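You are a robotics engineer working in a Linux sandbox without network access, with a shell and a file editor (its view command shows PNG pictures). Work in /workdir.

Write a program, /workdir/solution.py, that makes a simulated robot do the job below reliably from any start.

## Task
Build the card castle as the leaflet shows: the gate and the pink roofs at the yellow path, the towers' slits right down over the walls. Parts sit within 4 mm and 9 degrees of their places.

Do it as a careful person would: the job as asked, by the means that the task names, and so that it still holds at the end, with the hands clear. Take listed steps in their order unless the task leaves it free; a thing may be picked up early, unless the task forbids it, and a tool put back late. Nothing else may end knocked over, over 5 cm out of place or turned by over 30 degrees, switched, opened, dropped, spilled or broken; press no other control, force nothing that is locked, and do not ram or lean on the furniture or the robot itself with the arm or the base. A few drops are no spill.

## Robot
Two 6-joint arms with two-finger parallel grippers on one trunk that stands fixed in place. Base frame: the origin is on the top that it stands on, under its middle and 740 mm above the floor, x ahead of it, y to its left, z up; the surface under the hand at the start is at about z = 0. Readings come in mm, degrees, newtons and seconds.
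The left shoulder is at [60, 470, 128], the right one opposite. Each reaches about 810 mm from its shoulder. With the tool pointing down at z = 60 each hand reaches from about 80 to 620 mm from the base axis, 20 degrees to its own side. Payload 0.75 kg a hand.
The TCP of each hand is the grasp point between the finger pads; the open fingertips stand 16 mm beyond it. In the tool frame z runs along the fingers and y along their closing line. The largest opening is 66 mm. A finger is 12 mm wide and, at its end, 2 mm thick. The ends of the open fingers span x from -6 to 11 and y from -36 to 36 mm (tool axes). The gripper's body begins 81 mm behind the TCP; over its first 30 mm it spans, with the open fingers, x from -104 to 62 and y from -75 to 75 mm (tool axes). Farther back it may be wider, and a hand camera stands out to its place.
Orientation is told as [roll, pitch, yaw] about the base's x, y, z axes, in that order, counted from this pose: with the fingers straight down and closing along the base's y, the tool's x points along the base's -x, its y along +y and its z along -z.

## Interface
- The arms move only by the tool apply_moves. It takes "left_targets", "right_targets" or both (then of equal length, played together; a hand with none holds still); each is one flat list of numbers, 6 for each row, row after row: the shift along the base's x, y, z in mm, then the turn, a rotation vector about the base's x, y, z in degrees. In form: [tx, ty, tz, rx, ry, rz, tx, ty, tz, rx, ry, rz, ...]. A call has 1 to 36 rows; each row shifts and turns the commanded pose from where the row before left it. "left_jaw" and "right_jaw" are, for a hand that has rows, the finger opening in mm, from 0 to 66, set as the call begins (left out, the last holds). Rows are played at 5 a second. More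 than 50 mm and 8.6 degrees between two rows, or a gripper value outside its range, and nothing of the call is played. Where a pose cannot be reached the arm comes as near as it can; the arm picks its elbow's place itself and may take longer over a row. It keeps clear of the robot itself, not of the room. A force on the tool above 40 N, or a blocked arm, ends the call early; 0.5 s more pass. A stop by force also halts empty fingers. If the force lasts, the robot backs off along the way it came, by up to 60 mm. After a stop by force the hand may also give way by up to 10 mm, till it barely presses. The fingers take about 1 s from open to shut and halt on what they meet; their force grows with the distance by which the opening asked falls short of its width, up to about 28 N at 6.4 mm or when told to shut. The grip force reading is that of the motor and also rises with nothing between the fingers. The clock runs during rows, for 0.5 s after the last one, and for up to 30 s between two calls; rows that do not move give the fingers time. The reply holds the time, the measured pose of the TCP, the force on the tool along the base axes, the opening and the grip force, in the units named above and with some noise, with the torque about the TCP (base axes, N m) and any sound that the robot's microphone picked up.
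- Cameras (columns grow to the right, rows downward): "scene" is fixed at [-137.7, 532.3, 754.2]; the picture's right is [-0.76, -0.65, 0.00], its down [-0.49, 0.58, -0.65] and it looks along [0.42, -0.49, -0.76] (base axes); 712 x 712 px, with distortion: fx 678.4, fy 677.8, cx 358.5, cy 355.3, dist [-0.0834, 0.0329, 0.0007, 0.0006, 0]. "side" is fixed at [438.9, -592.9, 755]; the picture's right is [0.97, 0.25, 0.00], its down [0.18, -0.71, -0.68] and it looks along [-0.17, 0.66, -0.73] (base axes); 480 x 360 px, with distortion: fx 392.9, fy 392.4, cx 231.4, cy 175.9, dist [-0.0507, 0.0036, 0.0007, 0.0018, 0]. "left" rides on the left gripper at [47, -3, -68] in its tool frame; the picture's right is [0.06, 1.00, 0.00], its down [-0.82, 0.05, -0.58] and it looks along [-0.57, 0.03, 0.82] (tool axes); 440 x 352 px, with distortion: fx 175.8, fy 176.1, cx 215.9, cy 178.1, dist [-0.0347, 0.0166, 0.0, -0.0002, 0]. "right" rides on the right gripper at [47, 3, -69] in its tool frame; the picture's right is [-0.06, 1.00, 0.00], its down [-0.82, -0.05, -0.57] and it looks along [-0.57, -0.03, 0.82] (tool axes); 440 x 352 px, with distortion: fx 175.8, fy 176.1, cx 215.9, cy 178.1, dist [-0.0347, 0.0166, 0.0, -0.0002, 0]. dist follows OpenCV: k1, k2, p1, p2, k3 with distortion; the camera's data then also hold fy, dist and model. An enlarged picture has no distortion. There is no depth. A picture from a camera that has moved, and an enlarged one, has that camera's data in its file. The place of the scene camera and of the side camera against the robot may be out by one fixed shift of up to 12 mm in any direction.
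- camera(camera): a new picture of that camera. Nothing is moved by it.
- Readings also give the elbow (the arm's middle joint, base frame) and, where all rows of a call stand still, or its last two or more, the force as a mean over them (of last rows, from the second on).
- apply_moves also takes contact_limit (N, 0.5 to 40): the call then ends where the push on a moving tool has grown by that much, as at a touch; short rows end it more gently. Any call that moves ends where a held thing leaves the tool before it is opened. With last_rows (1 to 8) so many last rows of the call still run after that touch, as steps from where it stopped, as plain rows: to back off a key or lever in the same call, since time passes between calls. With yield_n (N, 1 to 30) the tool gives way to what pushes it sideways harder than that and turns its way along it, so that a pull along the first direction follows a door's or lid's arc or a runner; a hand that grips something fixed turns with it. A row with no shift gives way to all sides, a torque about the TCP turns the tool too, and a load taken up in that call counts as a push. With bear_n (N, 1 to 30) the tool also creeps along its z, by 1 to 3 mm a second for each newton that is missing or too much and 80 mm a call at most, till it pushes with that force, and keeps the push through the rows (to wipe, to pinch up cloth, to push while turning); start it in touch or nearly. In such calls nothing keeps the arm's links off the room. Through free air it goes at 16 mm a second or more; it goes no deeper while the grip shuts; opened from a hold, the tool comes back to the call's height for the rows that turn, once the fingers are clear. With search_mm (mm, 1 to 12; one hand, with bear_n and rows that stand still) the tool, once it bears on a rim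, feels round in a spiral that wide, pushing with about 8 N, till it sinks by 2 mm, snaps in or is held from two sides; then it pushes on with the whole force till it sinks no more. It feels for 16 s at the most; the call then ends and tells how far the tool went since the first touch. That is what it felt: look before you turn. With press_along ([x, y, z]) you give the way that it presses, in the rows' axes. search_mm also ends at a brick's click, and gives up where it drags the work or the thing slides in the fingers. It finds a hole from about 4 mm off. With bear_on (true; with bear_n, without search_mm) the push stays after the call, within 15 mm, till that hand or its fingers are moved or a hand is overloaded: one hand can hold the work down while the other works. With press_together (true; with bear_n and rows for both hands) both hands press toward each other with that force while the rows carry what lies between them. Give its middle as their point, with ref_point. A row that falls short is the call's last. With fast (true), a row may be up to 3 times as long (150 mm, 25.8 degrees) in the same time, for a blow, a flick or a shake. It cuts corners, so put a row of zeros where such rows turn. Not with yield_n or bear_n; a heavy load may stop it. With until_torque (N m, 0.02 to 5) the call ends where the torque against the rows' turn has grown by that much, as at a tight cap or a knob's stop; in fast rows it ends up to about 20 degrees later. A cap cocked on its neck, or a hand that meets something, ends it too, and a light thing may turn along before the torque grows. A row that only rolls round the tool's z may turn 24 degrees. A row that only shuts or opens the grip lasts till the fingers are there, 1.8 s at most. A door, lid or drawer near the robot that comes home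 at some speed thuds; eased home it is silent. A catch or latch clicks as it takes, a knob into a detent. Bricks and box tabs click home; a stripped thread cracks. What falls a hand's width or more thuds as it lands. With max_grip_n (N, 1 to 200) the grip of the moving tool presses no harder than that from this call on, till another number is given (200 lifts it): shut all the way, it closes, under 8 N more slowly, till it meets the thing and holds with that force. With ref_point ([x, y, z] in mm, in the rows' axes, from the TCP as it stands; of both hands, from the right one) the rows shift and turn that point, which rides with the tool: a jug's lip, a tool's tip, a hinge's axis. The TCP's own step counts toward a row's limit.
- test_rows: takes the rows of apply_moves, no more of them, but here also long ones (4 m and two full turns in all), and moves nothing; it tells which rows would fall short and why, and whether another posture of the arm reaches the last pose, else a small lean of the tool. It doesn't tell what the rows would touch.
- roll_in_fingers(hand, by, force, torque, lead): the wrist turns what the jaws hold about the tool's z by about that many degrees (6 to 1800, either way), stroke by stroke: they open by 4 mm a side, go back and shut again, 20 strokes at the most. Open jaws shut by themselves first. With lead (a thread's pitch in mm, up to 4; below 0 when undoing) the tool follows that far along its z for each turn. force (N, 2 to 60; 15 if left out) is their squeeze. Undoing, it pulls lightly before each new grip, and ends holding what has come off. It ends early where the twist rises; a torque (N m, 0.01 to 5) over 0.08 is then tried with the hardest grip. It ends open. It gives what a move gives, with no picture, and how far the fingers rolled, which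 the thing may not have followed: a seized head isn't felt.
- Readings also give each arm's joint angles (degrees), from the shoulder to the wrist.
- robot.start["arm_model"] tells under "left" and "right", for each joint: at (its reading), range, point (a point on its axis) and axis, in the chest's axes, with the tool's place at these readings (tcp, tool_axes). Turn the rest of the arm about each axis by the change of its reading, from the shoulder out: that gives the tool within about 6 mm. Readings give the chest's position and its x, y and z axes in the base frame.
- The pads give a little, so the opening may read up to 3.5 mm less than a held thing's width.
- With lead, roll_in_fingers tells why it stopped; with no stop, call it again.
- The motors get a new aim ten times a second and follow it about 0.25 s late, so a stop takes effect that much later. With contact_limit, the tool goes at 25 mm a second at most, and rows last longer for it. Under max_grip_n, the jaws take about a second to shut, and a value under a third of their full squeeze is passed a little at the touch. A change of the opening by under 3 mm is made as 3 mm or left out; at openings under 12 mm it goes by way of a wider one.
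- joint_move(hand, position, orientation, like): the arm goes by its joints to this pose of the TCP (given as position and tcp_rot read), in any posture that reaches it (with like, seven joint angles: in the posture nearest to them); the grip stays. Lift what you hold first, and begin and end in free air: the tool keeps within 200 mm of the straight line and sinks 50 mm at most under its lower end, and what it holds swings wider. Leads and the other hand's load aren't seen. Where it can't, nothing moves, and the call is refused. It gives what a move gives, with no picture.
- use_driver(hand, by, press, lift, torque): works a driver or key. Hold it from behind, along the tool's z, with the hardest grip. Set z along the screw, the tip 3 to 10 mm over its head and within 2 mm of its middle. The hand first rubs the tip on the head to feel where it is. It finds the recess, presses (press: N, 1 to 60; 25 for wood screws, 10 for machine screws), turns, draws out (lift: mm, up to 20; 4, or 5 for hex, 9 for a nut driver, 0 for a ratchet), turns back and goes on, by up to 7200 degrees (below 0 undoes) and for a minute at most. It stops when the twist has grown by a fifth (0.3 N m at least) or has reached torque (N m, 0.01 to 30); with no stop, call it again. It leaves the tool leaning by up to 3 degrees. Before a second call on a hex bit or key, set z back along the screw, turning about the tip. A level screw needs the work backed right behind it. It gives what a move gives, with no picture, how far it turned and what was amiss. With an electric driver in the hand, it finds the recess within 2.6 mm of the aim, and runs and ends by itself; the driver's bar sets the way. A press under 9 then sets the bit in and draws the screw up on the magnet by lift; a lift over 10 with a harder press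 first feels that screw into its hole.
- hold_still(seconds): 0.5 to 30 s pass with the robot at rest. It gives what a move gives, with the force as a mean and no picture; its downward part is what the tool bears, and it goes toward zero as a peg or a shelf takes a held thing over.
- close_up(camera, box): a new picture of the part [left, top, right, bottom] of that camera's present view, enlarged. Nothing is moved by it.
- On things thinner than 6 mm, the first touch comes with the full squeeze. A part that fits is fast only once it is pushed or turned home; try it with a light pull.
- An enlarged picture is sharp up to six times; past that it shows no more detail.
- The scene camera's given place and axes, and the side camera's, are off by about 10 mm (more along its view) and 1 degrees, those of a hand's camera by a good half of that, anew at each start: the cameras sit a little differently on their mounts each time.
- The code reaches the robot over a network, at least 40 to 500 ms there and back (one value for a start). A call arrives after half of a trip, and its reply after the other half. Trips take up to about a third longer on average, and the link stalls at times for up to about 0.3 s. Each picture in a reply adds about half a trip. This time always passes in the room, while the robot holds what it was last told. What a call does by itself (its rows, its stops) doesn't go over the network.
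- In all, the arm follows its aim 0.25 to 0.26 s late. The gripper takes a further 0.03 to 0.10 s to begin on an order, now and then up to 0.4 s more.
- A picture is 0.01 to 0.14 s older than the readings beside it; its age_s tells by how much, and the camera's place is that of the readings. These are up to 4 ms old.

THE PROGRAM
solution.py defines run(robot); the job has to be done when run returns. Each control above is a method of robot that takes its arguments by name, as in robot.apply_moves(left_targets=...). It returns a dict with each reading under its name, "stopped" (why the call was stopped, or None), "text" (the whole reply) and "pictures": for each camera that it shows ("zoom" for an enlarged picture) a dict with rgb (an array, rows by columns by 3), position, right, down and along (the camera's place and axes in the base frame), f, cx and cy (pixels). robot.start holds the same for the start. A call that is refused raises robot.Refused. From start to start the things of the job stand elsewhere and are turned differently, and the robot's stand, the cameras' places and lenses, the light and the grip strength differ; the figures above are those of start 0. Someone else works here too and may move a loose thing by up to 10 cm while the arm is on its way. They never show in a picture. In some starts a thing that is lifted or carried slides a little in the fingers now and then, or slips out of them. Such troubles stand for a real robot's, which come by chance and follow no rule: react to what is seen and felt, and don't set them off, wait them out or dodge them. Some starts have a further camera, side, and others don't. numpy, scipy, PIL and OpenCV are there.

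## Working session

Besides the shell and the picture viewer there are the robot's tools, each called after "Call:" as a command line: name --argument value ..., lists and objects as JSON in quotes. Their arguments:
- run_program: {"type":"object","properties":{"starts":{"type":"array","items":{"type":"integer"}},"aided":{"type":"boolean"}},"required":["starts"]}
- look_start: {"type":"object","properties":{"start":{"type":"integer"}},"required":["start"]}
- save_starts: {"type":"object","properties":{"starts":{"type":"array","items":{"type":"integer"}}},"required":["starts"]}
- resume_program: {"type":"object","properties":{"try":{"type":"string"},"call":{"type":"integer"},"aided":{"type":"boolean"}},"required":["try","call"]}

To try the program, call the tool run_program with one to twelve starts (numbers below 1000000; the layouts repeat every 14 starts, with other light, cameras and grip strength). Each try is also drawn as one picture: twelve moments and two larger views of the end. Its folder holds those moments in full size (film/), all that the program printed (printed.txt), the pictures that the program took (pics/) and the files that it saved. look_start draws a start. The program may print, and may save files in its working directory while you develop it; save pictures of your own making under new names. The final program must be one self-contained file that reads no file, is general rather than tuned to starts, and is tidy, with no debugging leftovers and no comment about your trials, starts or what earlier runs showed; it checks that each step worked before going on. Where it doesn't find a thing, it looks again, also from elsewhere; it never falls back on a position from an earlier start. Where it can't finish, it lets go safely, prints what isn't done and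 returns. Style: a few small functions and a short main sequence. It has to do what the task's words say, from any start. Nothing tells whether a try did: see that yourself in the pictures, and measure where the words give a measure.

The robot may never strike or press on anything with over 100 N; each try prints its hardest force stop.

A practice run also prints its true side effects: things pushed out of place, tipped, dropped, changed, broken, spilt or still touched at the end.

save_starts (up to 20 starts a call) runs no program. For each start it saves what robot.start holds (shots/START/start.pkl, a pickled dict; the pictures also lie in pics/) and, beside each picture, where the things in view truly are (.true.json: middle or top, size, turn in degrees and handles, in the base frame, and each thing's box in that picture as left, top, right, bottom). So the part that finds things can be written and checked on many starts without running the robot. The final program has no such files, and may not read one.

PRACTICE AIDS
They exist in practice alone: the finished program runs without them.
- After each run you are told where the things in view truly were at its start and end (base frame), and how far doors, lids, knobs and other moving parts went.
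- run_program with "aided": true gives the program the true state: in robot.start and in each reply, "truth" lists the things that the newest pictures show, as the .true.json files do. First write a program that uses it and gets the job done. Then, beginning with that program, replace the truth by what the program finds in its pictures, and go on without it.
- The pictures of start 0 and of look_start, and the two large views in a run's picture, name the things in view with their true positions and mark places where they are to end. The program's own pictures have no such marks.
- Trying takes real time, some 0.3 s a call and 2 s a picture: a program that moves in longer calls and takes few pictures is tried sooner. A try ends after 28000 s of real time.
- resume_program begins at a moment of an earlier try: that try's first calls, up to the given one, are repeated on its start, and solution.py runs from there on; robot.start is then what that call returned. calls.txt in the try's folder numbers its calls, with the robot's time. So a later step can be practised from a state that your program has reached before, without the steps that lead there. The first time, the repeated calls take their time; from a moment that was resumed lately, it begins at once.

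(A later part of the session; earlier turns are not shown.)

```bash
cd /workdir; grep -A6 "== move tower 5" runs/016_start6/log.txt | cut -c1-130; sed -n '/== move tower/,$p' runs/016_start9/log.txt | head -42 | cut -c1-120 | grep -v "base \["; grep -B22 "== move tower 6" runs/016_start9/log.txt | grep built | cut -c1-120
```

```text
  260 == move tower 5 right 0.13 -30.0 368
  262 refit tower [ 0.58  0.68 -1.33 -0.14  0.35  0.  ] 0.82 [195] #237
  263 refit tower [ 0.49 -0.19  0.94  0.12 -0.11 -0.1 ] 0.83 [258] #238
  267 gripped 42.6 6.3 [ 1.18  1.57  2.5   0.11 -0.33  0.17]
  270 refit tower [ 0.37 -0.28  0.21  0.28  0.04  0.47] 0.72 [208] #239
  270 offset [-0.49  0.79  0.  ]
  274 refit tower [ 0.12 -0.07 -0.2  -0.04 -0.11  0.15] 0.78 [224] #240
  129 == move tower 6 right 0.01 -20.0 207
  131 refit tower [ 0.23 -0.59  0.27 -0.11 -0.34  0.89] 0.94 [299] #94
  131 refit tower [-0.19 -0.39  0.17 -0.05  0.03 -0.1 ] 0.98 [315] #95
  134 gripped 42.6 4.3 [ 2.39 -0.24  2.84  0.29 -0.66 -0.4 ]
  136 refit tower [-2.33  1.34  0.25 -0.1  -0.07  1.34] 0.95 [272] #96
  136 offset [-0.4  -0.07  0.  ]
  138 refit tower [-0.07  0.07 -0.14  0.09 -0.09  0.24] 0.95 [253] #97
  139 refit wall [-0.85 -0.15  0.25  0.01 -0.2   0.06] 0.7 [71] #99
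  139 refit wall [0. 0. 0. 0. 0. 0.] 0.0 [0] #100
  139 offset [-0.4  -1.03  0.  ]
  144 refit tower [-0.01 -0.04 -0.02 -0.03  0.02 -0.03] 0.99 [261] #102
  144   insert 68 [-2.39  2.59  1.54  0.15  0.37  0.53] 42.6
  145 refit tower [ 0.01 -0.03  0.    0.   -0.02  0.08] 0.99 [265] #104
  145   insert 62 [-0.39  0.24 -1.93 -0.5   0.11 -0.25] 42.6
  147 refit tower [-0.   -0.04 -0.03 -0.01 -0.04  0.07] 0.97 [263] #106
  147   insert 57 [-0.65  0.43  1.01 -0.06 -0.   -0.2 ] 42.6
  148 refit tower [-0.02 -0.04 -0.05 -0.01 -0.02  0.06] 0.96 [264] #108
  148   insert 53 [-0.67  1.27  1.45  0.1   0.08 -0.13] 42.6
  149 refit tower [-0.02 -0.05 -0.04 -0.02 -0.03  0.08] 0.96 [265] #110
  149   insert 50 [ 0.22  0.45  0.87  0.1   0.15 -0.17] 42.6
  150 refit tower [-0.08 -0.41  0.09 -0.28  0.06  0.07] 0.96 [266] #112
  150   insert 47 [-0.25  0.7   0.6   0.11 -0.02 -0.22] 42.8
  152 refit tower [-3.55 -0.24  1.22 -0.09  2.79  0.23] 0.98 [260] #114
  152   insert 42 [ 1.51  0.01 -3.1  -0.2  -2.7  -0.01] 42.8
  153 refit tower [-5.14  0.21  2.79  0.32  4.52  0.05] 0.99 [250] #116
  153   insert 42 [ 5.73  0.98  0.73  0.34 -4.64 -0.15] 42.6
  156 refit tower [-3.75  0.66  2.94  0.63  3.55  0.08] 0.99 [242] #117
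  156 offset [-0.4  -1.03  0.  ]
  158 refit tower [-0.02 -0.02  0.17 -0.02  0.14  0.  ] 0.98 [252] #118
  158 refit wall [-0.82  0.18  0.33 -0.07 -0.28 -0.04] 0.24 [31] #120
  158 refit wall [0. 0. 0. 0. 0. 0.] 0.0 [0] #121
  158 offset [-0.4  -1.03  0.  ]
  129    built gate 0 [ 0.36  0.46  0.35 -0.26  0.15 -0.03] ([116.0, 4.0, 44.0], -93.0, 0)
  129    built wall 2 [ 0.16 -0.08  0.18 -0.07  0.16 -0.05] ([246.0, -2.0, 44.0], 87.0, 0)
  129    built wall 3 [ 0.65 -0.32  0.29  0.04 -8.78  0.02] ([184.0, 71.0, 44.0], -3.0, 9)
  129    built wall 1 [-0.05 -0.11  0.42 -0.1  -0.54 -0.14] ([177.0, -63.0, 44.0], -3.0, 0)
```

```bash
cd /workdir; ls; wc -l src/*.py dev/*; cat src/a_geom.py src/b_vision.py
```

```text
__pycache__
dev
mont.py
pics
runs
shots
show_true.py
solution.py
src
start0
   62 src/a_geom.py
  226 src/b_vision.py
  107 src/c_models.py
  163 src/d_arm.py
   82 src/e_calib.py
  172 src/f_plan.py
  204 src/g_act.py
   15 dev/a1.py
    9 dev/a2.py
   18 dev/b1.py
   14 dev/b2.py
   25 dev/b3.py
   14 dev/c1.py
    9 dev/c2.py
    8 dev/c3.py
   13 dev/e1.py
   30 dev/e2.py
   28 dev/e3.py
   22 dev/e4.py
   23 dev/e5.py
   17 dev/e6.py
   22 dev/env.py
   49 dev/f1.py
   24 dev/fr.py
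   47 dev/hdr.py
   62 dev/k.py
   11 dev/kin0.py
   28 dev/l1.py
   15 dev/lay.py
    2 dev/mk.sh
   25 dev/p1.py
   27 dev/pf.py
   22 dev/plot.py
   25 dev/rect.py
   38 dev/shapes0.py
    6 dev/sheet.py
   13 dev/shots.py
    7 dev/sv.py
   10 dev/v1.py
   30 dev/x1.py
   27 dev/x2.py
   80 dev/x3.py
   48 dev/x4.py
 1879 total
import contextlib
import itertools

import cv2
import numpy as np
from scipy.optimize import least_squares
from scipy.spatial import ConvexHull, cKDTree
from scipy.spatial.transform import Rotation

# ---------------------------------------------------------------- geometry (mm, degrees)

X, Y, Z = np.eye(3)


def unit(v):
    return v / np.maximum(np.linalg.norm(v, axis=-1, keepdims=True), 1e-9)


def frame(turn=(0, 0, 0), at=(0, 0, 0)):
    """A 4 x 4 pose from a rotation (matrix or rotation vector) and a place."""
    T = np.eye(4)
    T[:3, :3] = turn if np.ndim(turn) == 2 else cv2.Rodrigues(np.radians(np.asarray(turn, float)))[0]
    T[:3, 3] = at
    return T


def inv(T):
    return np.linalg.inv(T)


def apply(T, points):
    return np.asarray(points, float) @ T[:3, :3].T + T[:3, 3]


def shifted(T, by):
    return frame(at=by) @ T


def gap(A, B):
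    """The shift and the rotation vector that take pose A to pose B."""
    turn = Rotation.from_matrix(B[:3, :3] @ A[:3, :3].T).as_rotvec(degrees=True)
    return np.r_[B[:3, 3] - A[:3, 3], turn]


def nudged(T, step):
    return frame(frame(step[3:])[:3, :3] @ T[:3, :3], T[:3, 3] + step[:3])


def angle(a, b):
    return np.degrees(np.arccos(np.clip(unit(a) @ unit(b), -1, 1)))


def heading(v):
    return np.degrees(np.arctan2(v[1], v[0]))


def wrap(a):
    return (a + 180) % 360 - 180


def grid(*axes):
    return np.stack(np.meshgrid(*axes, indexing="ij"), -1).reshape(-1, len(axes)).astype(float)


# ---------------------------------------------------------------- pictures and colours

# Each paint is a stretch in the plane of log(red / green), log(blue / green), with a spread.
PAINTS = {
    "green": ((-0.25, -0.17), (-0.42, -0.32), 0.08),
    "wood": ((0.13, -0.20), (0.28, -0.48), 0.08),
    "yellow": ((0.14, -0.55), (0.25, -1.00), 0.08),
    "white": ((0.01, -0.02), (0.07, -0.11), 0.05),
    "rim": ((0.01, -0.02), (0.10, -0.06), 0.07),
    "table": ((0.00, 0.03), (-0.02, 0.08), 0.03),
    "lilac": ((0.08, 0.10), (0.20, 0.17), 0.06),
    "purple": ((0.22, 0.45), (0.42, 0.90), 0.10),
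    "pink": ((0.50, 0.26), (0.95, 0.48), 0.11),
    "blue": ((-0.38, 0.22), (-0.75, 0.38), 0.11),
    "hole": ((0.05, -0.10), (0.30, -0.50), 0.12),
    "black": ((0.00, 0.00), (0.03, 0.00), 0.12),
}
NAMES = list(PAINTS)


def likeness(colour, paint):
    """How much like the paint (0 to 1) colours of [log brightness, two tints] are."""
    start, end, spread = PAINTS[paint]
    way = np.subtract(end, start, dtype=np.float32)
    off = colour[..., 1:] - np.float32(start)
    off = off - np.clip(off @ way / (way @ way), 0, 1)[..., None] * way
    dark = np.clip((4.45 - colour[..., 0]) / 0.4, 0, 1)
    lit = np.clip((colour[..., 0] - 3.6) / 0.4, 0, 1)
    return np.exp(-(off ** 2).sum(-1) / (2 * spread ** 2)) * (dark if paint in ("hole", "black") else lit)


class View:
    """A picture, its lens, and the camera's pose."""

    def __init__(self, picture, pose=None, cast=(0, 0)):
        rgb = cv2.GaussianBlur(picture["rgb"].astype(np.float32), (0, 0), 0.6) + 8
        log = np.log(rgb)
        self.colour = np.dstack([np.log(rgb.mean(2)), log[..., 0] - log[..., 1] - cast[0],
                                 log[..., 2] - log[..., 1] - cast[1]]).astype(np.float32)
        self.size = np.array(rgb.shape[1::-1])
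        self.focal = np.array([picture["f"], picture.get("fy", picture["f"])])
        self.centre = np.array([picture["cx"], picture["cy"]])
        self.dist = np.array(picture.get("dist", np.zeros(5)), float)
        axes = np.array([picture["right"], picture["down"], picture["along"]]).T
        self.pose = frame(Rotation.from_matrix(axes).as_matrix(), picture["position"]) if pose is None else pose
        self.hand = []
        self.picture = picture  # dev

    @property
    def eye(self):
        return self.pose[:3, 3]

    def move(self, change):
        self.pose, self.hand = change @ self.pose, [(solids, change @ pose) for solids, pose in self.hand]

    def project(self, points):
        local = (points - self.eye) @ self.pose[:3, :3]
        flat = np.clip(local[..., :2] / np.maximum(local[..., 2:], 1e-3), -2, 2)
        x, y = flat[..., 0], flat[..., 1]
        k1, k2, p1, p2, _ = self.dist
        rr = x * x + y * y
        swell = 1 + rr * (k1 + rr * k2)
        bent = np.stack([x * swell + 2 * p1 * x * y + p2 * (rr + 2 * x * x),
                         y * swell + 2 * p2 * x * y + p1 * (rr + 2 * y * y)], -1)
        return bent * self.focal + self.centre

    def rays(self, pixels):
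        flat = ((pixels - self.centre) / self.focal).reshape(-1, 1, 2)
        flat = cv2.undistortPoints(flat, np.eye(3), self.dist).reshape(-1, 2)
        return unit(np.c_[flat, np.ones(len(flat))] @ self.pose[:3, :3].T)

    def holds(self, pixels, margin=2):
        return ((pixels > margin) & (pixels < self.size - 1 - margin)).all(-1)

    def sample(self, pixels, image=None):
        image = self.colour if image is None else image
        flat = pixels.astype(np.float32).reshape(-1, 2)
        flat = np.r_[flat, np.zeros((-len(flat) % 1024, 2), np.float32)].reshape(-1, 1024, 2)
        got = cv2.remap(image, flat, None, cv2.INTER_LINEAR, borderMode=cv2.BORDER_REPLICATE)
        return got.reshape(-1, *image.shape[2:])[:pixels.size // 2].reshape(pixels.shape[:-1] + image.shape[2:])


# ---------------------------------------------------------------- models made of convex solids

class Solid:
    """The convex hull of some corners in one paint, with points strung along its edges."""

    def __init__(self, paint, corners, traced=True, spacing=3.0):
        corners = np.asarray(corners, float)
        hull = ConvexHull(corners)
        self.paint, self.corners = NAMES.index(paint), corners[hull.vertices]
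        self.planes = np.unique(hull.equations.round(5), axis=0)
        self.middle = self.corners.mean(0)
        self.radius = np.linalg.norm(self.corners - self.middle, axis=1).max()
        edges = []
        for face, others in enumerate(hull.neighbors if traced else []):
            for k, other in enumerate(others):
                normals = hull.equations[[face, other], :3]
                if face < other and normals[0] @ normals[1] < 0.99999:
                    a, b = corners[np.delete(hull.simplices[face], k)]
                    length = np.linalg.norm(b - a)
                    count = int(np.ceil(length / spacing)) if length > 0.6 else 0
                    edges += [[a + (b - a) * (i + 0.5) / count, (b - a) / length, *normals] for i in range(count)]
        self.edges = np.array(edges).reshape(-1, 4, 3)

    def depth(self, eye, rays):
        """How far each ray from the eye runs before it enters the solid."""
        slope = rays @ self.planes[:, :3].T
        cross = -(self.planes[:, :3] @ eye + self.planes[:, 3]) / np.where(slope == 0, 1e-12, slope)
        enter = np.where(slope < 0, cross, 0).max(1)
        return np.where(enter < np.where(slope >= 0, cross, np.inf).min(1), enter, np.inf)


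def cast_rays(scene, eye, rays):
    """The solid that each ray meets first in a scene of (solids, pose): its number and its paint."""
    nearest, number, paint = np.full(len(rays), np.inf), np.full(len(rays), -1), np.full(len(rays), -1)
    count = 0
    for solids, pose in scene:
        local_eye, local_rays = (eye - pose[:3, 3]) @ pose[:3, :3], rays @ pose[:3, :3]
        middles = np.array([solid.middle for solid in solids]) - local_eye
        spare = (middles ** 2).sum(1) - [solid.radius ** 2 for solid in solids]
        passing = (middles @ local_rays.T) ** 2 > spare[:, None]
        for k in np.flatnonzero(passing.any(1)):
            near = np.flatnonzero(passing[k])
            depth = solids[k].depth(local_eye, local_rays[near])
            hit = near[depth < nearest[near]]
            nearest[hit], number[hit], paint[hit] = depth[depth < nearest[near]], count + k, solids[k].paint
        count += len(solids)
    return number, paint


def outline(view, solids, pose, others=()):
    """The model's visible outline points: place, outward direction in the picture, paint inside and outside."""
    eye, rows, owners = apply(inv(pose), view.eye), [], []
    for number, solid in enumerate(solids):
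        facing = np.einsum("ijk,ik->ij", solid.edges[:, 2:], eye - solid.edges[:, 0])
        rows.append(solid.edges[facing[:, 0] * facing[:, 1] < 0])
        owners += [number] * len(rows[-1])
    rows, owners = np.concatenate(rows), np.array(owners, int)
    points = apply(pose, rows[:, 0])
    pixels = view.project(points)
    along = unit(view.project(apply(pose, rows[:, 0] + 0.1 * rows[:, 1])) - pixels)
    out = along[:, ::-1] * [1, -1]
    bulge = view.project(apply(pose, rows[:, 0] + 0.1 * unit(rows[:, 2] + rows[:, 3]))) - pixels
    out *= np.sign((bulge * out).sum(1))[:, None]
    keep = np.flatnonzero(view.holds(pixels, 4))
    keep = keep[np.unique((pixels[keep] // 2.5) @ [1, 1000], return_index=True)[1]]
    if not len(keep):
        return rows[keep, 0], out[keep], owners[keep], owners[keep]
    scene = [(solids, pose), *others, *view.hand]
    rays = view.rays(np.r_[pixels[keep] - 1.2 * out[keep], pixels[keep] + 1.5 * out[keep]])
    number, paint = (a.reshape(2, -1) for a in cast_rays(scene, view.eye, rays))
    seen = (number[0] == owners[keep]) & (paint[0] != paint[1]) & (paint[1] != NAMES.index("black"))
    return rows[keep[seen], 0], out[keep[seen]], paint[0, seen], paint[1, seen]


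def edge_offsets(view, pixels, out, inside, outside, reach):
    """Across each outline point, the best few colour steps: their offsets in pixels and their merits."""
    steps = np.arange(-reach - 3, reach + 3.1, 0.5)
    lines = pixels[:, None] + steps[None, :, None] * out[:, None]
    side = (out[:, ::-1] * [1, -1])[:, None]
    colour = sum(view.sample(lines + k * side) for k in (-1, 0, 1)) / 3
    own, next_to = np.zeros(colour.shape[:2]), np.full(colour.shape[:2], 1.0)
    for paint in set(inside) | set(outside[outside >= 0]):
        own[inside == paint] = likeness(colour[inside == paint], NAMES[paint])
        next_to[outside == paint] = likeness(colour[outside == paint], NAMES[paint])
    linear = np.exp(colour[..., :1] + np.dstack([colour[..., 1], 0 * colour[..., 1], colour[..., 2]])
                    - colour[..., 1:].sum(-1, keepdims=True) / 3)
    rise = np.linalg.norm(linear[:, 7:-5] - linear[:, 5:-7], axis=-1)
    step = np.linalg.norm((colour[:, 9:-3] - colour[:, 3:-9]) * [1, 2.5, 2.5], axis=-1)
    before, after = np.maximum(own[:, :-12], own[:, 2:-10]), np.minimum(own[:, 12:], own[:, 10:-2])
    beyond = np.maximum(next_to[:, 12:], next_to[:, 10:-2])
    merit = np.clip(step / 0.3 - 0.15, 0, 1) * before * (1 - 0.75 * after) * (0.4 + 0.6 * beyond)
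    merit *= view.holds(lines[:, 6:-6], 1)
    low, top, high = rise[:, :-2], rise[:, 1:-1], rise[:, 2:]
    merit = merit[:, 1:-1] * ((top >= low) & (top > high))
    place = steps[7:-7] + 0.25 * np.clip((high - low) / np.maximum(2 * top - low - high, 1e-6), -1, 1)
    best = np.argsort(-merit, axis=1)[:, :3]
    return np.take_along_axis(place, best, 1), np.take_along_axis(merit, best, 1)


class Fit:
    """A fitted pose, the share of its outline that was found, their number and how firmly they fix it."""

    def __init__(self, pose, share=0.0, count=0, firmness=np.zeros((6, 6))):
        self.pose, self.share, self.count, self.firmness = pose, share, count, firmness


def pixel_rates(view, points, out, origin):
    """How far outline points move outward in the picture for each mm and degree that the model moves."""
    moved = view.project(points[:, None] + 0.01 * np.eye(3)) - view.project(points)[:, None]
    shift = np.einsum("ijk,ik->ij", moved, out) / 0.01
    return np.c_[shift, np.radians(np.cross(points - origin, shift))]


def fit_model(views, solids, guess, doubt, others=(), reaches=(8, 4, 3), start=None):
    """Move a model onto its edges in the pictures; doubt is the guess's spread in mm and degrees."""
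    prior = np.diag(1 / np.square(doubt, dtype=float)) if np.ndim(doubt) == 1 else doubt
    pose, result = guess if start is None else start, Fit(guess)
    for reach in reaches:
        marks = []
        for view in views:
            points, out, inside, outside = outline(view, solids, pose, others)
            if len(points):
                pixels = view.project(apply(pose, points))
                offsets, merits = edge_offsets(view, pixels, out, inside, outside, reach)
                marks.append((view, points, out, offsets + (pixels * out).sum(1)[:, None], merits))
        if not marks:
            return Fit(guess)
        merits = np.concatenate([m[4] for m in marks])
        for width in np.geomspace(reach * 0.7, max(0.6, reach * 0.2), 6):
            misses = np.concatenate([found - (view.project(apply(pose, points)) * out).sum(1)[:, None]
                                     for view, points, out, found, _ in marks])
            rates = np.concatenate([pixel_rates(view, apply(pose, points), out, pose[:3, 3])
                                    for view, points, out, _, _ in marks])
            weights = merits / (1 + (misses / width) ** 2) ** 2
            best = np.arange(len(misses)), weights.argmax(1)
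            trust = weights[best] * 0.3 / max(1, width) ** 2
            firmness = rates.T @ (rates * trust[:, None])
            pull = rates.T @ (trust * misses[best]) + prior @ gap(pose, guess)
            pose = nudged(pose, np.linalg.solve(firmness + prior, pull))
        good = (np.abs(misses[best]) < 1.2) & (merits[best] > 0.15)
        result = Fit(pose, good.mean(), good.sum(), firmness)
    return result
```

```bash
cd /workdir; cat src/c_models.py src/d_arm.py
```

```text
# ---------------------------------------------------------------- the shapes of the kit and of the fingers

FLOOR, PITCH = 12.0, 65.0  # the base plate's top; how far slots and discs lie from its middle
RAIL_TOP, WALL_SHOULDER, WALL_TOP = 8.2, 55.0, 64.0
TOWER_RADIUS, TOWER_BORE, TOWER_TOP, SLIT_TOP = 22.0, 20.5, 95.0, 56.3
ROOF_RADIUS, ROOF_PLUG, ROOF_TOP = 26.0, 8.2, 65.0


def rings(*levels, count=32):
    """The corners of circles round z, each given as radius and height."""
    turn = np.linspace(0, 2 * np.pi, count, endpoint=False)
    return np.concatenate([np.c_[r * np.cos(turn), r * np.sin(turn), np.full(count, z)] for r, z in levels])


def base_model():
    """The base, with its path toward -y."""
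    film = [FLOOR, FLOOR + 0.05]
    path = [(side * x, y, z) for side in (-1, 1) for x, y in ((24, -99.6), (18, -70)) for z in film]
    solids = [Solid("green", grid([-99.6, 99.6], [-99.6, 99.6], [0, FLOOR]), spacing=4),
              Solid("white", grid([-60, 60], [-60, 60], film), spacing=4), Solid("yellow", path, traced=False)]
    disc = rings((19.6, 0), (19.6, 3.7), (17.1, 6.2)) + [PITCH, PITCH, FLOOR]
    rail = [(2.3, 0), (7.05, 0), (7.05, RAIL_TOP), (3.6, RAIL_TOP), (2.3, RAIL_TOP - 1.3)]
    rails = [[(x, PITCH + side * y, FLOOR + z) for x in (-34, 34) for y, z in rail] for side in (-1, 1)]
    return solids + [Solid("wood", apply(frame(90 * k * Z), shape)) for k in range(4) for shape in (disc, *rails)]


def wall_model():
    """A wall standing along x."""
    thick, steps = [-1.5, 1.5], [-53, -38.5, -27.5, -16.5, -5.5, 5.5, 16.5, 27.5, 38.5, 53]
    solids = [Solid("lilac", grid([-53, 53], thick, [6.3, WALL_SHOULDER]), spacing=2),
              Solid("lilac", grid([-44.6, 44.6], thick, [0, 6.3]), spacing=2)]
    for k, span in enumerate(zip(steps, steps[1:])):
        top = WALL_TOP if k % 2 else WALL_SHOULDER
        solids.append(Solid("rim", grid(span, [-1.52, 1.52], [top - 0.05, top + 0.02]), spacing=2))
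        if k % 2:
            solids.append(Solid("lilac", grid(span, thick, [WALL_SHOULDER, top]), spacing=2))
    return solids


def tower_model():
    """A standing tower with its slits toward +x and +y and its windows opposite."""
    def patch(paint, turn, corners):
        slope = max(y for y, _ in corners) / 2 / TOWER_RADIUS
        return [Solid(paint, apply(frame(turn * Z), [(TOWER_RADIUS + lift - slope * y, side * y, z) for y, z in corners
                                                     for lift in (0.2, 0.22)]), spacing=2) for side in (-1, 1)]

    solids = [Solid("white", rings((TOWER_RADIUS, 0), (TOWER_RADIUS, TOWER_TOP), count=48), spacing=2)]
    for paint, r, half in (("wood", TOWER_RADIUS, 0.03), ("hole", TOWER_BORE, 0.06)):
        solids += [Solid(paint, rings((r, z - half), (r, z + half), count=48), spacing=2) for z in (0, TOWER_TOP)]
    for turn in (0, 90):
        solids += patch("hole", turn, [(0, 8), (2.1, 8), (2.1, SLIT_TOP), (0, SLIT_TOP)])
        solids += patch("hole", turn, [(0, 0), (4.5, 0), (2.1, 8), (0, 8)])
    for sill in (28.4, 62.6):
        arch = [(6.8 * np.cos(t), sill + 14.7 + 6.25 * np.sin(t)) for t in np.linspace(0, np.pi / 2, 5)]
        solids += patch("purple", 225, [(0, sill), (6.8, sill)] + arch)
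    return solids


def roof_model(paint, r=26.0, z1=ROOF_PLUG, z2=16.2, z3=19.7, top=ROOF_TOP, rt=1.2, plug=19.2):
    return [Solid(paint, rings((r, z1), (r, z3), (rt, top), count=48), spacing=2),
            Solid("yellow", rings((r + 0.1, z2), (r + 0.1, z3), count=48), spacing=2),
            Solid("hole", rings((plug, 0), (plug, z1)), traced=False)]


def finger_model(opening, grown=0.0):
    """Both fingers in the tool frame, as far back as a hand camera sees them."""
    cuts = [(16 + grown, -1.6, 8.5, -0.08, 1.5), (-24, -15.9, 16.3, 3.9, 19.8), (-70, -30, 32, 3, 26)]
    fingers = []
    for side in (-1, 1):
        corners = [[(x, side * (opening / 2 + y), z) for x in (low - grown, high + grown)
                    for y in (inner - grown, outer + grown)] for z, low, high, inner, outer in cuts]
        fingers += [Solid("black", corners[0] + corners[1], spacing=1.2),
                    Solid("black", corners[1] + corners[2], traced=False)]
    return fingers


def skin(solids, spacing=3.0):
    """Points all over the surface of some solids."""
    points = []
    for solid in solids:
        for triangle in solid.corners[ConvexHull(solid.corners).simplices]:
            sides = np.linalg.norm(triangle - np.roll(triangle, 1, 0), axis=1)
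            a, b, c = np.roll(triangle, -sides.argmin(), 0)
            counts = (np.array([sides.max(), sides.min()]) / spacing * 1.5).astype(int) + 2
            far, across = grid(np.linspace(0, 1, counts[0]), np.linspace(0, 1, counts[1])).T[..., None]
            points.append(b + far * (a + across * (c - a) - b))
    points = np.concatenate(points)
    return points[np.unique(np.round(points / spacing) @ [1, 1e3, 1e6], return_index=True)[1]]


def hand_balls(opening):
    """Balls (x, y, z, radius) that cover the hand in the tool frame; those round its body have room to spare."""
    balls = [(x, y, -94, 23) for x in (-6, 14) for y in range(-60, 61, 15)]
    balls += [(35, 0, -86, 14), (53, 0, -82, 21), (-55, 0, -122, 24), (-5, 0, -125, 38), (0, 0, -160, 38),
              (0, 0, -200, 44)] + [(-85, y, z, 28) for y in (-8, 8) for z in (-114, -124)]
    for back in (1, 5, 10, 17, 26, 38, 52, 68, 85):
        radius, half = min(0.75 + 0.19 * back, 12), min(5 + 0.36 * back, 30)
        balls += [(3.5 + x * (half - radius), side * (opening / 2 + min(0.75 + 0.28 * back, 14)), 16 - back, radius)
                  for x in (-1, 0, 1) for side in (-1, 1)]
    return np.array(balls, float)


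BASE = base_model()
LEAFLET = [Solid("white", [(x, y, z) for x, z in ((0, 0), (3, 0), (193, 263), (190, 265)) for y in (-210, 210)],
                 spacing=8)]


# ---------------------------------------------------------------- the arms

UPPER_ARM, BEND, FOREARM, HAND = 305.9, 11.24, 300.0, 199.8
TOOL_DOWN = np.diag([-1.0, 1, -1])
SAG = np.array([0, -0.4, -0.45, 0, 0, 0])  # how far a joint at rest is aimed beyond its reading


def spin(axis, degrees):
    """Rotation matrices about y (1) or z (2)."""
    cos, sin = np.cos(np.radians(degrees)), np.sin(np.radians(degrees))
    a, b = (axis + 1) % 3, (axis + 2) % 3
    R = np.zeros(np.shape(degrees) + (3, 3))
    R[..., axis, axis], R[..., a, a], R[..., b, b], R[..., b, a], R[..., a, b] = 1, cos, cos, sin, -sin
    return R


def shoulder(side):
    return np.array([60.0, 470.0 * side, 128.0])


def tool_pose(side, joints):
    """The tool's pose for joint angles (any number of sets)."""
    q = np.moveaxis(np.asarray(joints, float), -1, 0)
    waist = spin(2, q[0])
    forearm = waist @ spin(1, q[1] + q[2])
    T = np.tile(np.eye(4), q.shape[1:] + (1, 1))
    T[..., :3, :3] = forearm @ spin(2, q[3]) @ spin(1, q[4]) @ spin(2, q[5])
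    T[..., :3, 3] = (shoulder(side) + UPPER_ARM * (waist @ spin(1, q[1] + BEND))[..., 2]
                     + FOREARM * forearm[..., 2] + HAND * T[..., :3, 2])
    return T


def joint_angles(side, T):
    """The joint angles for tool poses (any number); out of reach, the arm is stretched toward them."""
    x, y, z = np.moveaxis(T[..., :3, 3] - HAND * T[..., :3, 2] - shoulder(side), -1, 0)
    reach = np.sqrt(x * x + y * y + z * z)
    waist, slope = np.degrees(np.arctan2(y, x)), np.degrees(np.arctan2(np.hypot(x, y), z))
    upper, lower = (np.degrees(np.arccos(np.clip((a * a + reach ** 2 - b * b) / (2 * a * reach), -1, 1)))
                    for a, b in ((UPPER_ARM, FOREARM), (FOREARM, UPPER_ARM)))
    W = np.swapaxes(spin(2, waist) @ spin(1, slope + lower), -1, -2) @ T[..., :3, :3]
    wrist = np.degrees([np.arctan2(W[..., 1, 2], W[..., 0, 2]), np.arccos(np.clip(W[..., 2, 2], -1, 1)),
                        np.arctan2(W[..., 2, 1], -W[..., 2, 0])])
    return np.stack([waist, slope - upper - BEND, upper + lower + BEND, *wrist], -1)


def friction(joints):
    """By how many degrees each joint trails its aim; at the shoulder that grows with the reach."""
    reach = UPPER_ARM * np.sin(np.radians(joints[1] + BEND)) + FOREARM * np.sin(np.radians(joints[1] + joints[2]))
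    return np.array([0.17, max(0.3, 0.0016 * reach), 0.3, 0.2, 0.22, 0.2])


def pointing(at, turn=0.0, lean=(0, 0, 0)):
    """A tool pose with the fingers down, turned about z and then leant."""
    return frame(frame(lean)[:3, :3] @ spin(2, turn) @ TOOL_DOWN, at)


class Stopped(Exception):
    """A move was cut short."""


class Arm:
    """One arm with its hand camera. Poses are true ones: the readings with the joints' offsets added."""

    def __init__(self, robot, name):
        self.robot, self.name, self.side = robot, name, 1 if name == "left" else -1
        self.offsets, self.cast = np.zeros(6), np.zeros(2)
        self.note(robot.start)
        self.told, self.sag = self.read, SAG
        self.told_mount = self.mount = inv(self.read) @ View(robot.start["pictures"][name]).pose
        with contextlib.suppress(robot.Refused):  # aim the motors at the pose that is read
            self.note(robot.joint_move(hand=name, position=robot.start[name + "_position"],
                                       orientation=robot.start[name + "_tcp_rot"],
                                       like=robot.start[name + "_joint angles"]))

    def note(self, reply):
        turn = Rotation.from_euler("xyz", reply[self.name + "_tcp_rot"], degrees=True).as_matrix()
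        self.read = frame(turn @ TOOL_DOWN, reply[self.name + "_position"])
        self.opening = reply[self.name + "_gripper_width"]
        self.grip = reply[self.name + "_grip_force"]

    @property
    def joints(self):
        return joint_angles(self.side, self.read) + self.offsets

    @property
    def pose(self):
        return tool_pose(self.side, self.joints)

    def leeway(self, poses):
        """By how many degrees the joints stay within their ranges at these poses."""
        q = joint_angles(self.side, poses) - self.offsets
        q[..., 0] *= self.side
        return np.minimum(q - [-76, -90, 28, -150, 15, -173], [64, 68, 160, 150, 124, 173] - q).min(-1)

    def play(self, aims, jaw=None, **options):
        """Play rows that take the motors' aim through these joint angles."""
        rows = []
        for aim in aims:
            start = joint_angles(self.side, self.told)
            way = tool_pose(self.side, np.linspace(start, aim, 9))
            size = max(row_size(a, b) for a, b in zip(way, way[1:]))
            for T in tool_pose(self.side, np.linspace(start, aim, int(8 * size) + 2)[1:]):
                rows.append(gap(self.told, T))
                self.told = T
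        if jaw is not None:
            options[self.name + "_jaw"] = float(jaw)
        for first in range(0, len(rows), 36):
            options[self.name + "_targets"] = np.ravel(rows[first:first + 36]).tolist()
            reply = self.robot.apply_moves(**options)
            self.note(reply)
            if reply["stopped"] or "out of reach" in reply["text"]:
                self.told, self.sag = self.read, SAG
                raise Stopped(reply["stopped"] or "out of reach")
        slack = joint_angles(self.side, self.told) - joint_angles(self.side, self.read)
        self.sag = np.clip(self.sag, slack - friction(self.joints), slack + friction(self.joints))

    def follow(self, path, **options):
        """Move through joint angles, leading each joint by its friction in the way that it goes."""
        path = np.asarray(path)
        steps = np.diff(np.r_[[self.joints], path], axis=0)
        slack = joint_angles(self.side, self.told) + self.offsets - self.joints
        aims = []
        for joints, step in zip(path, steps):
            eager = np.clip(np.abs(step) / (0.25 * friction(joints)), 0, 1)
            slack = slack + eager * (self.sag + np.sign(step) * friction(joints) - slack)
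            aims.append(joints - self.offsets + slack)
        self.play(aims, **options)

    def glide(self, goal, pace=12.0, **options):
        """Move the tool in a straight line, by pace mm a row."""
        start = self.pose
        step = gap(start, goal)
        count = int(max(np.linalg.norm(step[:3]), 4 * np.linalg.norm(step[3:])) / pace) + 1
        poses = np.array([nudged(start, step * (k + 1) / count) for k in range(count)])
        self.follow(joint_angles(self.side, poses), **options)

    def set_jaw(self, opening, rows=5, **options):
        self.play([joint_angles(self.side, self.told)] * rows, jaw=opening, **options)

    def look(self, at=None, span=None):
        """A picture of the hand camera; with a point and a span in mm, an enlarged one of that spot."""
        if at is None:
            picture = self.robot.camera(camera=self.name)["pictures"][self.name]
        else:
            whole = View(self.robot.start["pictures"][self.name], self.pose @ self.mount)
            half = whole.size / whole.size[1] * whole.focal * span / 2 / np.linalg.norm(at - whole.eye)
            half = np.clip(half, whole.size / 12, whole.size / 2 - 1)
            middle = np.clip(whole.project(at), half, whole.size - 1 - half)
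            box = np.r_[middle - half, middle + half].round().astype(int).tolist()
            picture = self.robot.close_up(camera=self.name, box=box)["pictures"]["zoom"]
        view = View(picture, cast=self.cast)
        self.read = view.pose @ inv(self.told_mount)
        view.arm, view.joints = self, joint_angles(self.side, self.read)
        view.pose, view.hand = self.pose @ self.mount, [(finger_model(self.opening, 0.8), self.pose)]
        return view


def row_size(A, B):
    """The step between two poses as a share of what one row may do."""
    step = gap(A, B)
    return max(np.linalg.norm(step[:3]) / 42, np.linalg.norm(step[3:]) / 7.5)
```

```bash
cd /workdir; cat src/e_calib.py src/f_plan.py
```

```text
# ---------------------------------------------------------------- finding out where cameras and hands truly are

def calibrate_camera(arm):
    """Find the hand camera's place on the gripper from the outline of the fingertips."""
    slip, firmness = np.eye(4), np.diag(1 / np.square([5, 5, 5, 0.5, 0.5, 0.5]))
    for opening in (24, 62):
        arm.set_jaw(opening, rows=6)
        view = arm.look(apply(arm.pose, [0, 0, 12]), 85)
        view.pose, view.hand, fingers = arm.told_mount, [], finger_model(opening)
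        points, out = outline(view, fingers, slip)[:2]
        shifts = grid(*[np.arange(-10, 10.1, 2)] * 3)
        pixels = view.project(points + shifts[:, None])
        light = view.colour[..., 0].copy()
        contrast = np.clip(view.sample(pixels + 6 * out, light) - view.sample(pixels - 6 * out, light), -0.8, 0.8)
        start = frame(at=shifts[contrast.sum(1).argmax()])
        fit = fit_model([view], fingers, slip, firmness, reaches=(12, 6, 4, 3), start=start)
        log("fingers", arm.name, gap(np.eye(4), fit.pose), fit.share, fit.count)
        if fit.share > 0.5:
            slip, firmness = fit.pose, firmness + fit.firmness
    arm.mount = inv(slip) @ arm.told_mount


def find_base(view):
    """The base as one picture shows it, turned by some multiple of 90 degrees; None if it isn't seen."""
    cells = grid(np.arange(-40, 481, 4), np.arange(-320, 321, 4), [FLOOR])
    pixels = view.project(cells)
    green = view.sample(pixels, likeness(view.colour, "green")) * view.holds(pixels)
    green, best = green.reshape(131, 161).astype(np.float32), (0.0, None)
    square = grid(np.arange(-140, 141, 4), np.arange(-140, 141, 4), [0])
    for turn in range(0, 90, 3):
        ring = np.abs(square @ spin(2, turn)).max(1).reshape(71, 71)
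        pattern = np.select([ring < 50, ring < 86, ring < 99, ring < 112], [-0.5, 0.3, 1, -0.8]).astype(np.float32)
        _, score, _, (column, row) = cv2.minMaxLoc(cv2.filter2D(green, -1, pattern, borderType=cv2.BORDER_CONSTANT))
        if score > best[0]:
            best = score, frame(turn * Z, cells[row * 161 + column] * [1, 1, 0])
    if best[0] < 200:
        return None
    fit = fit_model([view], BASE, best[1], [30, 30, 30, 8, 8, 8], reaches=(14, 10, 6, 4, 3))
    return fit if fit.share > 0.5 and fit.count > 120 else None


def calibrate_arms(arms, views):
    """Find the joints' offsets with which all pictures agree on one base, and return the base's pose."""
    seen = [(view, fit) for view in views for fit in [find_base(view)] if fit]
    first = min((fit.pose for _, fit in seen), key=lambda T: sum(np.abs(T - f.pose).sum() for _, f in seen))
    first = frame(heading(first[:, 0]) * Z, first[:3, 3] * [1, 1, 0])
    marks = []
    for view, fit in seen:
        quarters = np.round(wrap(heading(first[:, 0]) - heading(fit.pose[:, 0])) / 90)
        spread = 4 * np.linalg.inv(fit.firmness + 1e-4 * np.eye(6)) + np.diag([0.3, 0.3, 0.3, 0.1, 0.1, 0.1]) ** 2
        marks.append((view, fit.pose @ frame(90 * quarters * Z), np.linalg.cholesky(np.linalg.inv(spread)).T))
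    mounts = [arm.mount for arm in arms]
    doubt = np.r_[[3] * 6 + [0.5] * 3 + [0.4] * 3, [3] * 6 + [0.5] * 3 + [0.4] * 3, 99, 99, 0.5, 99]

    def misfit(values):
        base = nudged(first, np.r_[values[24:27], 0, 0, values[27]])
        for arm, mount, own in zip(arms, mounts, values[:24].reshape(2, 12)):
            arm.offsets, arm.mount = own[:6], frame(own[9:], own[6:9]) @ mount
        misses = [weight @ gap(found, view.pose @ inv(camera_pose(view)) @ base) for view, found, weight in marks]
        return np.r_[np.concatenate(misses), values / doubt], base

    values = least_squares(lambda values: misfit(values)[0], np.zeros(28), loss="soft_l1", max_nfev=25).x
    values = least_squares(lambda values: misfit(values)[0], values, loss="cauchy", f_scale=2, max_nfev=8).x
    misses, base = misfit(values)
    log("calibration", len(views), len(seen), values.round(1), np.abs(misses[:-28]).reshape(-1, 6).max(1).round(1))
    for view in views:
        view.pose = camera_pose(view)
        view.hand = [(view.hand[0][0], view.pose @ inv(view.arm.mount))]
    return path_first(base, views)


def camera_pose(view):
    return tool_pose(view.arm.side, view.joints + view.arm.offsets) @ view.arm.mount


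def path_first(base, views):
    """The base's pose with -y toward its yellow path."""
    path = grid([-12, 0, 12], [-92, -85, -78], [FLOOR])
    turned = [base @ frame(90 * k * Z) for k in range(4)]
    return max(turned, key=lambda T: sum(likeness(v.sample(v.project(apply(T, path))), "yellow").sum() for v in views))


# ---------------------------------------------------------------- parts, grasps and free ways

class Kind:
    """A kind of part: its shape, and how it is held and put in."""

    def __init__(self, name, solids, top, width, gape, force, way_in, turns, pinches):
        self.name, self.solids, self.top = name, solids, top
        self.cloud, self.coarse = skin(solids), skin(solids, 12)
        self.width, self.gape, self.force, self.way_in, self.entry = width, gape, force, way_in, way_in[0][0] - 4
        self.alike = np.array([frame(turn * Z) for turn in turns])
        self.grasps, self.costs = (np.array(column) for column in zip(*pinches))


def pinches(points, depth, turns):
    """Grasps at points of a part, with their costs: best is a lean that shows the part to the hand camera."""
    for (point, cost), turn, lean in itertools.product(points, turns, range(-60, 61, 5)):
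        R = spin(2, turn) @ spin(1, lean) @ TOOL_DOWN
        yield frame(R, point - R @ [3.5, 0, depth]), cost + ((lean + 22) / 22) ** 2 + 4 * (lean > 5)


SHORT_WAY = [(height, 1) for height in (12, 8, 5, 2, 0)]
LONG_WAY = [*((height, 1) for height in (68, 62, 57, 53, 50, 47)), (42, 0.6), (36, 0.2), (27, 0), (18, 0), (9, 0),
            (5, 0), (2, 0), (0, 0)]
ALL_ROUND = range(0, 360, 10)
WALL = Kind("wall", wall_model(), WALL_TOP, 33, 39, 6, SHORT_WAY, (0, 180),
            pinches([((0, 0, 59.5), 0), ((22, 0, 59.5), 1.5), ((-22, 0, 59.5), 1.5)], 16, (90, 270)))
TOWER = Kind("tower", tower_model(), TOWER_TOP, 44, 62, 6, LONG_WAY, (0,),
             pinches([((0, 0, 80), 0)], 12, ALL_ROUND))
BLUE, PINK = (Kind(paint + " roof", roof_model(paint), ROOF_TOP, 52, 66, 6, SHORT_WAY, ALL_ROUND,
                   pinches([((0, 0, 15), 0)], 12, ALL_ROUND)) for paint in ("blue", "pink"))


# Where the parts belong on the base: four slots, four corners and the corners' tops, each from the path round.
PLACES = [frame(90 * k * Z) @ frame(at=at) for at in ([0, -PITCH, FLOOR], [-PITCH, -PITCH, FLOOR],
          [-PITCH, -PITCH, FLOOR + TOWER_TOP - ROOF_PLUG]) for k in range(4)]
LEANS = np.array([frame(at=4.5 * Z) @ frame(lean * X, (0, 0, 0)) @ frame(at=-4.5 * Z) for lean in (0, 8.8, -8.8)])


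class Part:
    """A piece of the kit, and the place in the castle that it has been built into, if any."""

    def __init__(self, kind, pose, gate=False):
        self.kind, self.pose, self.gate, self.place = kind, pose, gate, None

    @property
    def name(self):
        return "gate" if self.gate else self.kind.name

    @property
    def middle(self):
        return apply(self.pose, self.kind.top / 2 * Z)

    @property
    def tilt(self):
        return angle(self.pose[:3, 2], Z)


class Table:
    """All that is known to stand on the table."""

    BASE_CLOUD = skin(BASE, 4)
    ROBOT_CLOUD = skin([Solid("black", rings((56, 0), (56, 70)), traced=False),
                        Solid("black", np.r_[rings((42, 70)), rings((60, 450)) - 90 * X], traced=False)]
                       + [Solid("black", rings((r, 0), (r, z)) + shoulder(side) * [1, 1, 0], traced=False)
                          for side in (-1, 1) for r, z in ((105, 22), (78, 165))], 8)

    def __init__(self):
        self.base, self.parts, self.fixed = None, [], [self.ROBOT_CLOUD]

    def supports(self, place):
        """The built parts that the part for this place has to fit onto."""
        under = () if place < 4 else (place - 4, (place - 1) % 4) if place < 8 else (place - 4,)
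        return [part for part in self.parts if part.place in under]

    def obstacles(self, *ignored):
        clouds = [apply(part.pose, part.kind.cloud) for part in self.parts if part not in ignored]
        base = [] if self.base is None else [apply(self.base, self.BASE_CLOUD)]
        return cKDTree(np.concatenate(clouds + base + self.fixed), balanced_tree=False)

    def scenery(self, but=None, base=True):
        return [(part.kind.solids, part.pose) for part in self.parts if part is not but] + [(BASE, self.base)] * base


def clearance(obstacles, poses, balls):
    """For each pose, the least room between the balls and the obstacles or the table top."""
    centres = balls[:, :3] @ np.swapaxes(poses[:, :3, :3], 1, 2) + poses[:, None, :3, 3]
    near = obstacles.query(centres, eps=0.1, distance_upper_bound=70)[0]
    return (np.minimum(near, centres[..., 2] - 2) - balls[:, 3]).min(1)


def raised(poses, heights):
    """The poses at each of these heights above themselves."""
    return np.array([frame(at=height * Z) @ poses for height in heights])


def strain(arm, poses, rise):
    """A cost for working at these poses and up to rise mm above them; infinite where the arm can't."""
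    leeway = arm.leeway(raised(poses, (0, rise))).min(0)
    stretch = np.clip(75 - joint_angles(arm.side, poses)[..., 2], 0, None)
    return np.where(leeway > 0.5, np.clip(3.5 - leeway, 0, None) + (stretch / 30) ** 2, np.inf)


def move_costs(arm, part, goals):
    """For each grasp and goal, how awkward it is to take the part there."""
    kind, picks = part.kind, part.pose @ part.kind.grasps
    costs = kind.costs + strain(arm, picks, 60) + (np.degrees(np.arcsin(picks[:, 2, 1])) / 10) ** 2
    usable = np.isfinite(costs) & (picks[:, 2, 2] < -0.4)
    table = np.full((len(costs), len(goals)), np.inf)
    table[usable] = costs[usable, None] + strain(arm, goals @ kind.grasps[usable, None], kind.entry + 20)
    return table


class Move:
    """A plan for one arm to take a part to a goal with a grasp."""

    def __init__(self, cost, arm, part, grasp, goal):
        self.cost, self.arm, self.part, self.grasp, self.goal = cost, arm, part, grasp, goal


def plan_move(table, arms, part, goals, extra=0.0, ignored=()):
    """The least awkward way to take the part to one of the goals without touching anything else, or None."""
    obstacles, balls, known = table.obstacles(part, *ignored), hand_balls(part.kind.gape), {}

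    def crowding(pose):
        key = (pose.round(2) + 0.0).tobytes()
        if key not in known:
            room = clearance(obstacles, raised(pose, (0, 20, 45, 70)), balls).min()
            known[key] = np.inf if room < 1 else max(0, 8 - room) / 3
        return known[key]

    costs = np.concatenate([move_costs(arm, part, goals) + extra for arm in arms])
    best = Move(np.inf, None, part, None, None)
    for row in np.argsort(costs.min(1)):
        if costs[row].min() >= best.cost - 0.3:
            break
        arm, grasp = arms[row // len(part.kind.grasps)], part.kind.grasps[row % len(part.kind.grasps)]
        with_pick = costs[row] + crowding(part.pose @ grasp)
        for column in np.argsort(with_pick):
            if with_pick[column] >= best.cost - 0.1:
                break
            cost = with_pick[column] + crowding(goals[column] @ grasp)
            if cost < best.cost:
                best = Move(cost, arm, part, grasp, goals[column])
    return best if best.arm else None


def plan_route(arm, goal, obstacles, balls):
    """Joint angles that lead up, across and down to the goal; the shortest such way with room to spare."""
    hub = joint_angles(arm.side, pointing([270, 250 * arm.side, 290], -90 * arm.side))
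    heights = np.arange(0, 221, 20)
    legs = []
    for end in (arm.pose, goal):
        poses = raised(end, heights)
        room, leeway = clearance(obstacles, poses, balls), arm.leeway(poses)
        fine = (room > min(room[0], 4) - 2) & (leeway > min(leeway[0], 0) - 0.2)
        legs.append(joint_angles(arm.side, poses[:np.r_[fine, False].argmin()]))
    best = -np.inf, None
    for via in ([], [hub]):
        for up, down in sorted(itertools.product(*(range(0, len(leg), 2) for leg in legs)), key=sum):
            corners = [legs[0][up], *via, legs[1][down]]
            if via:
                corners[1] = np.r_[hub[:5], (corners[0][5] + corners[2][5]) / 2]
            across = np.concatenate([np.linspace(a, b, int(np.abs(a - b).max() / 3) + 2)
                                     for a, b in zip(corners, corners[1:])])
            room = clearance(obstacles, tool_pose(arm.side, across), balls).min()
            if room > best[0]:
                best = room, [*legs[0][1:up + 1], *corners, corners[-1], *legs[1][:down][::-1]]
            if room > 18:
                return best[1]
    return best[1] if best[0] > 3 else None
```

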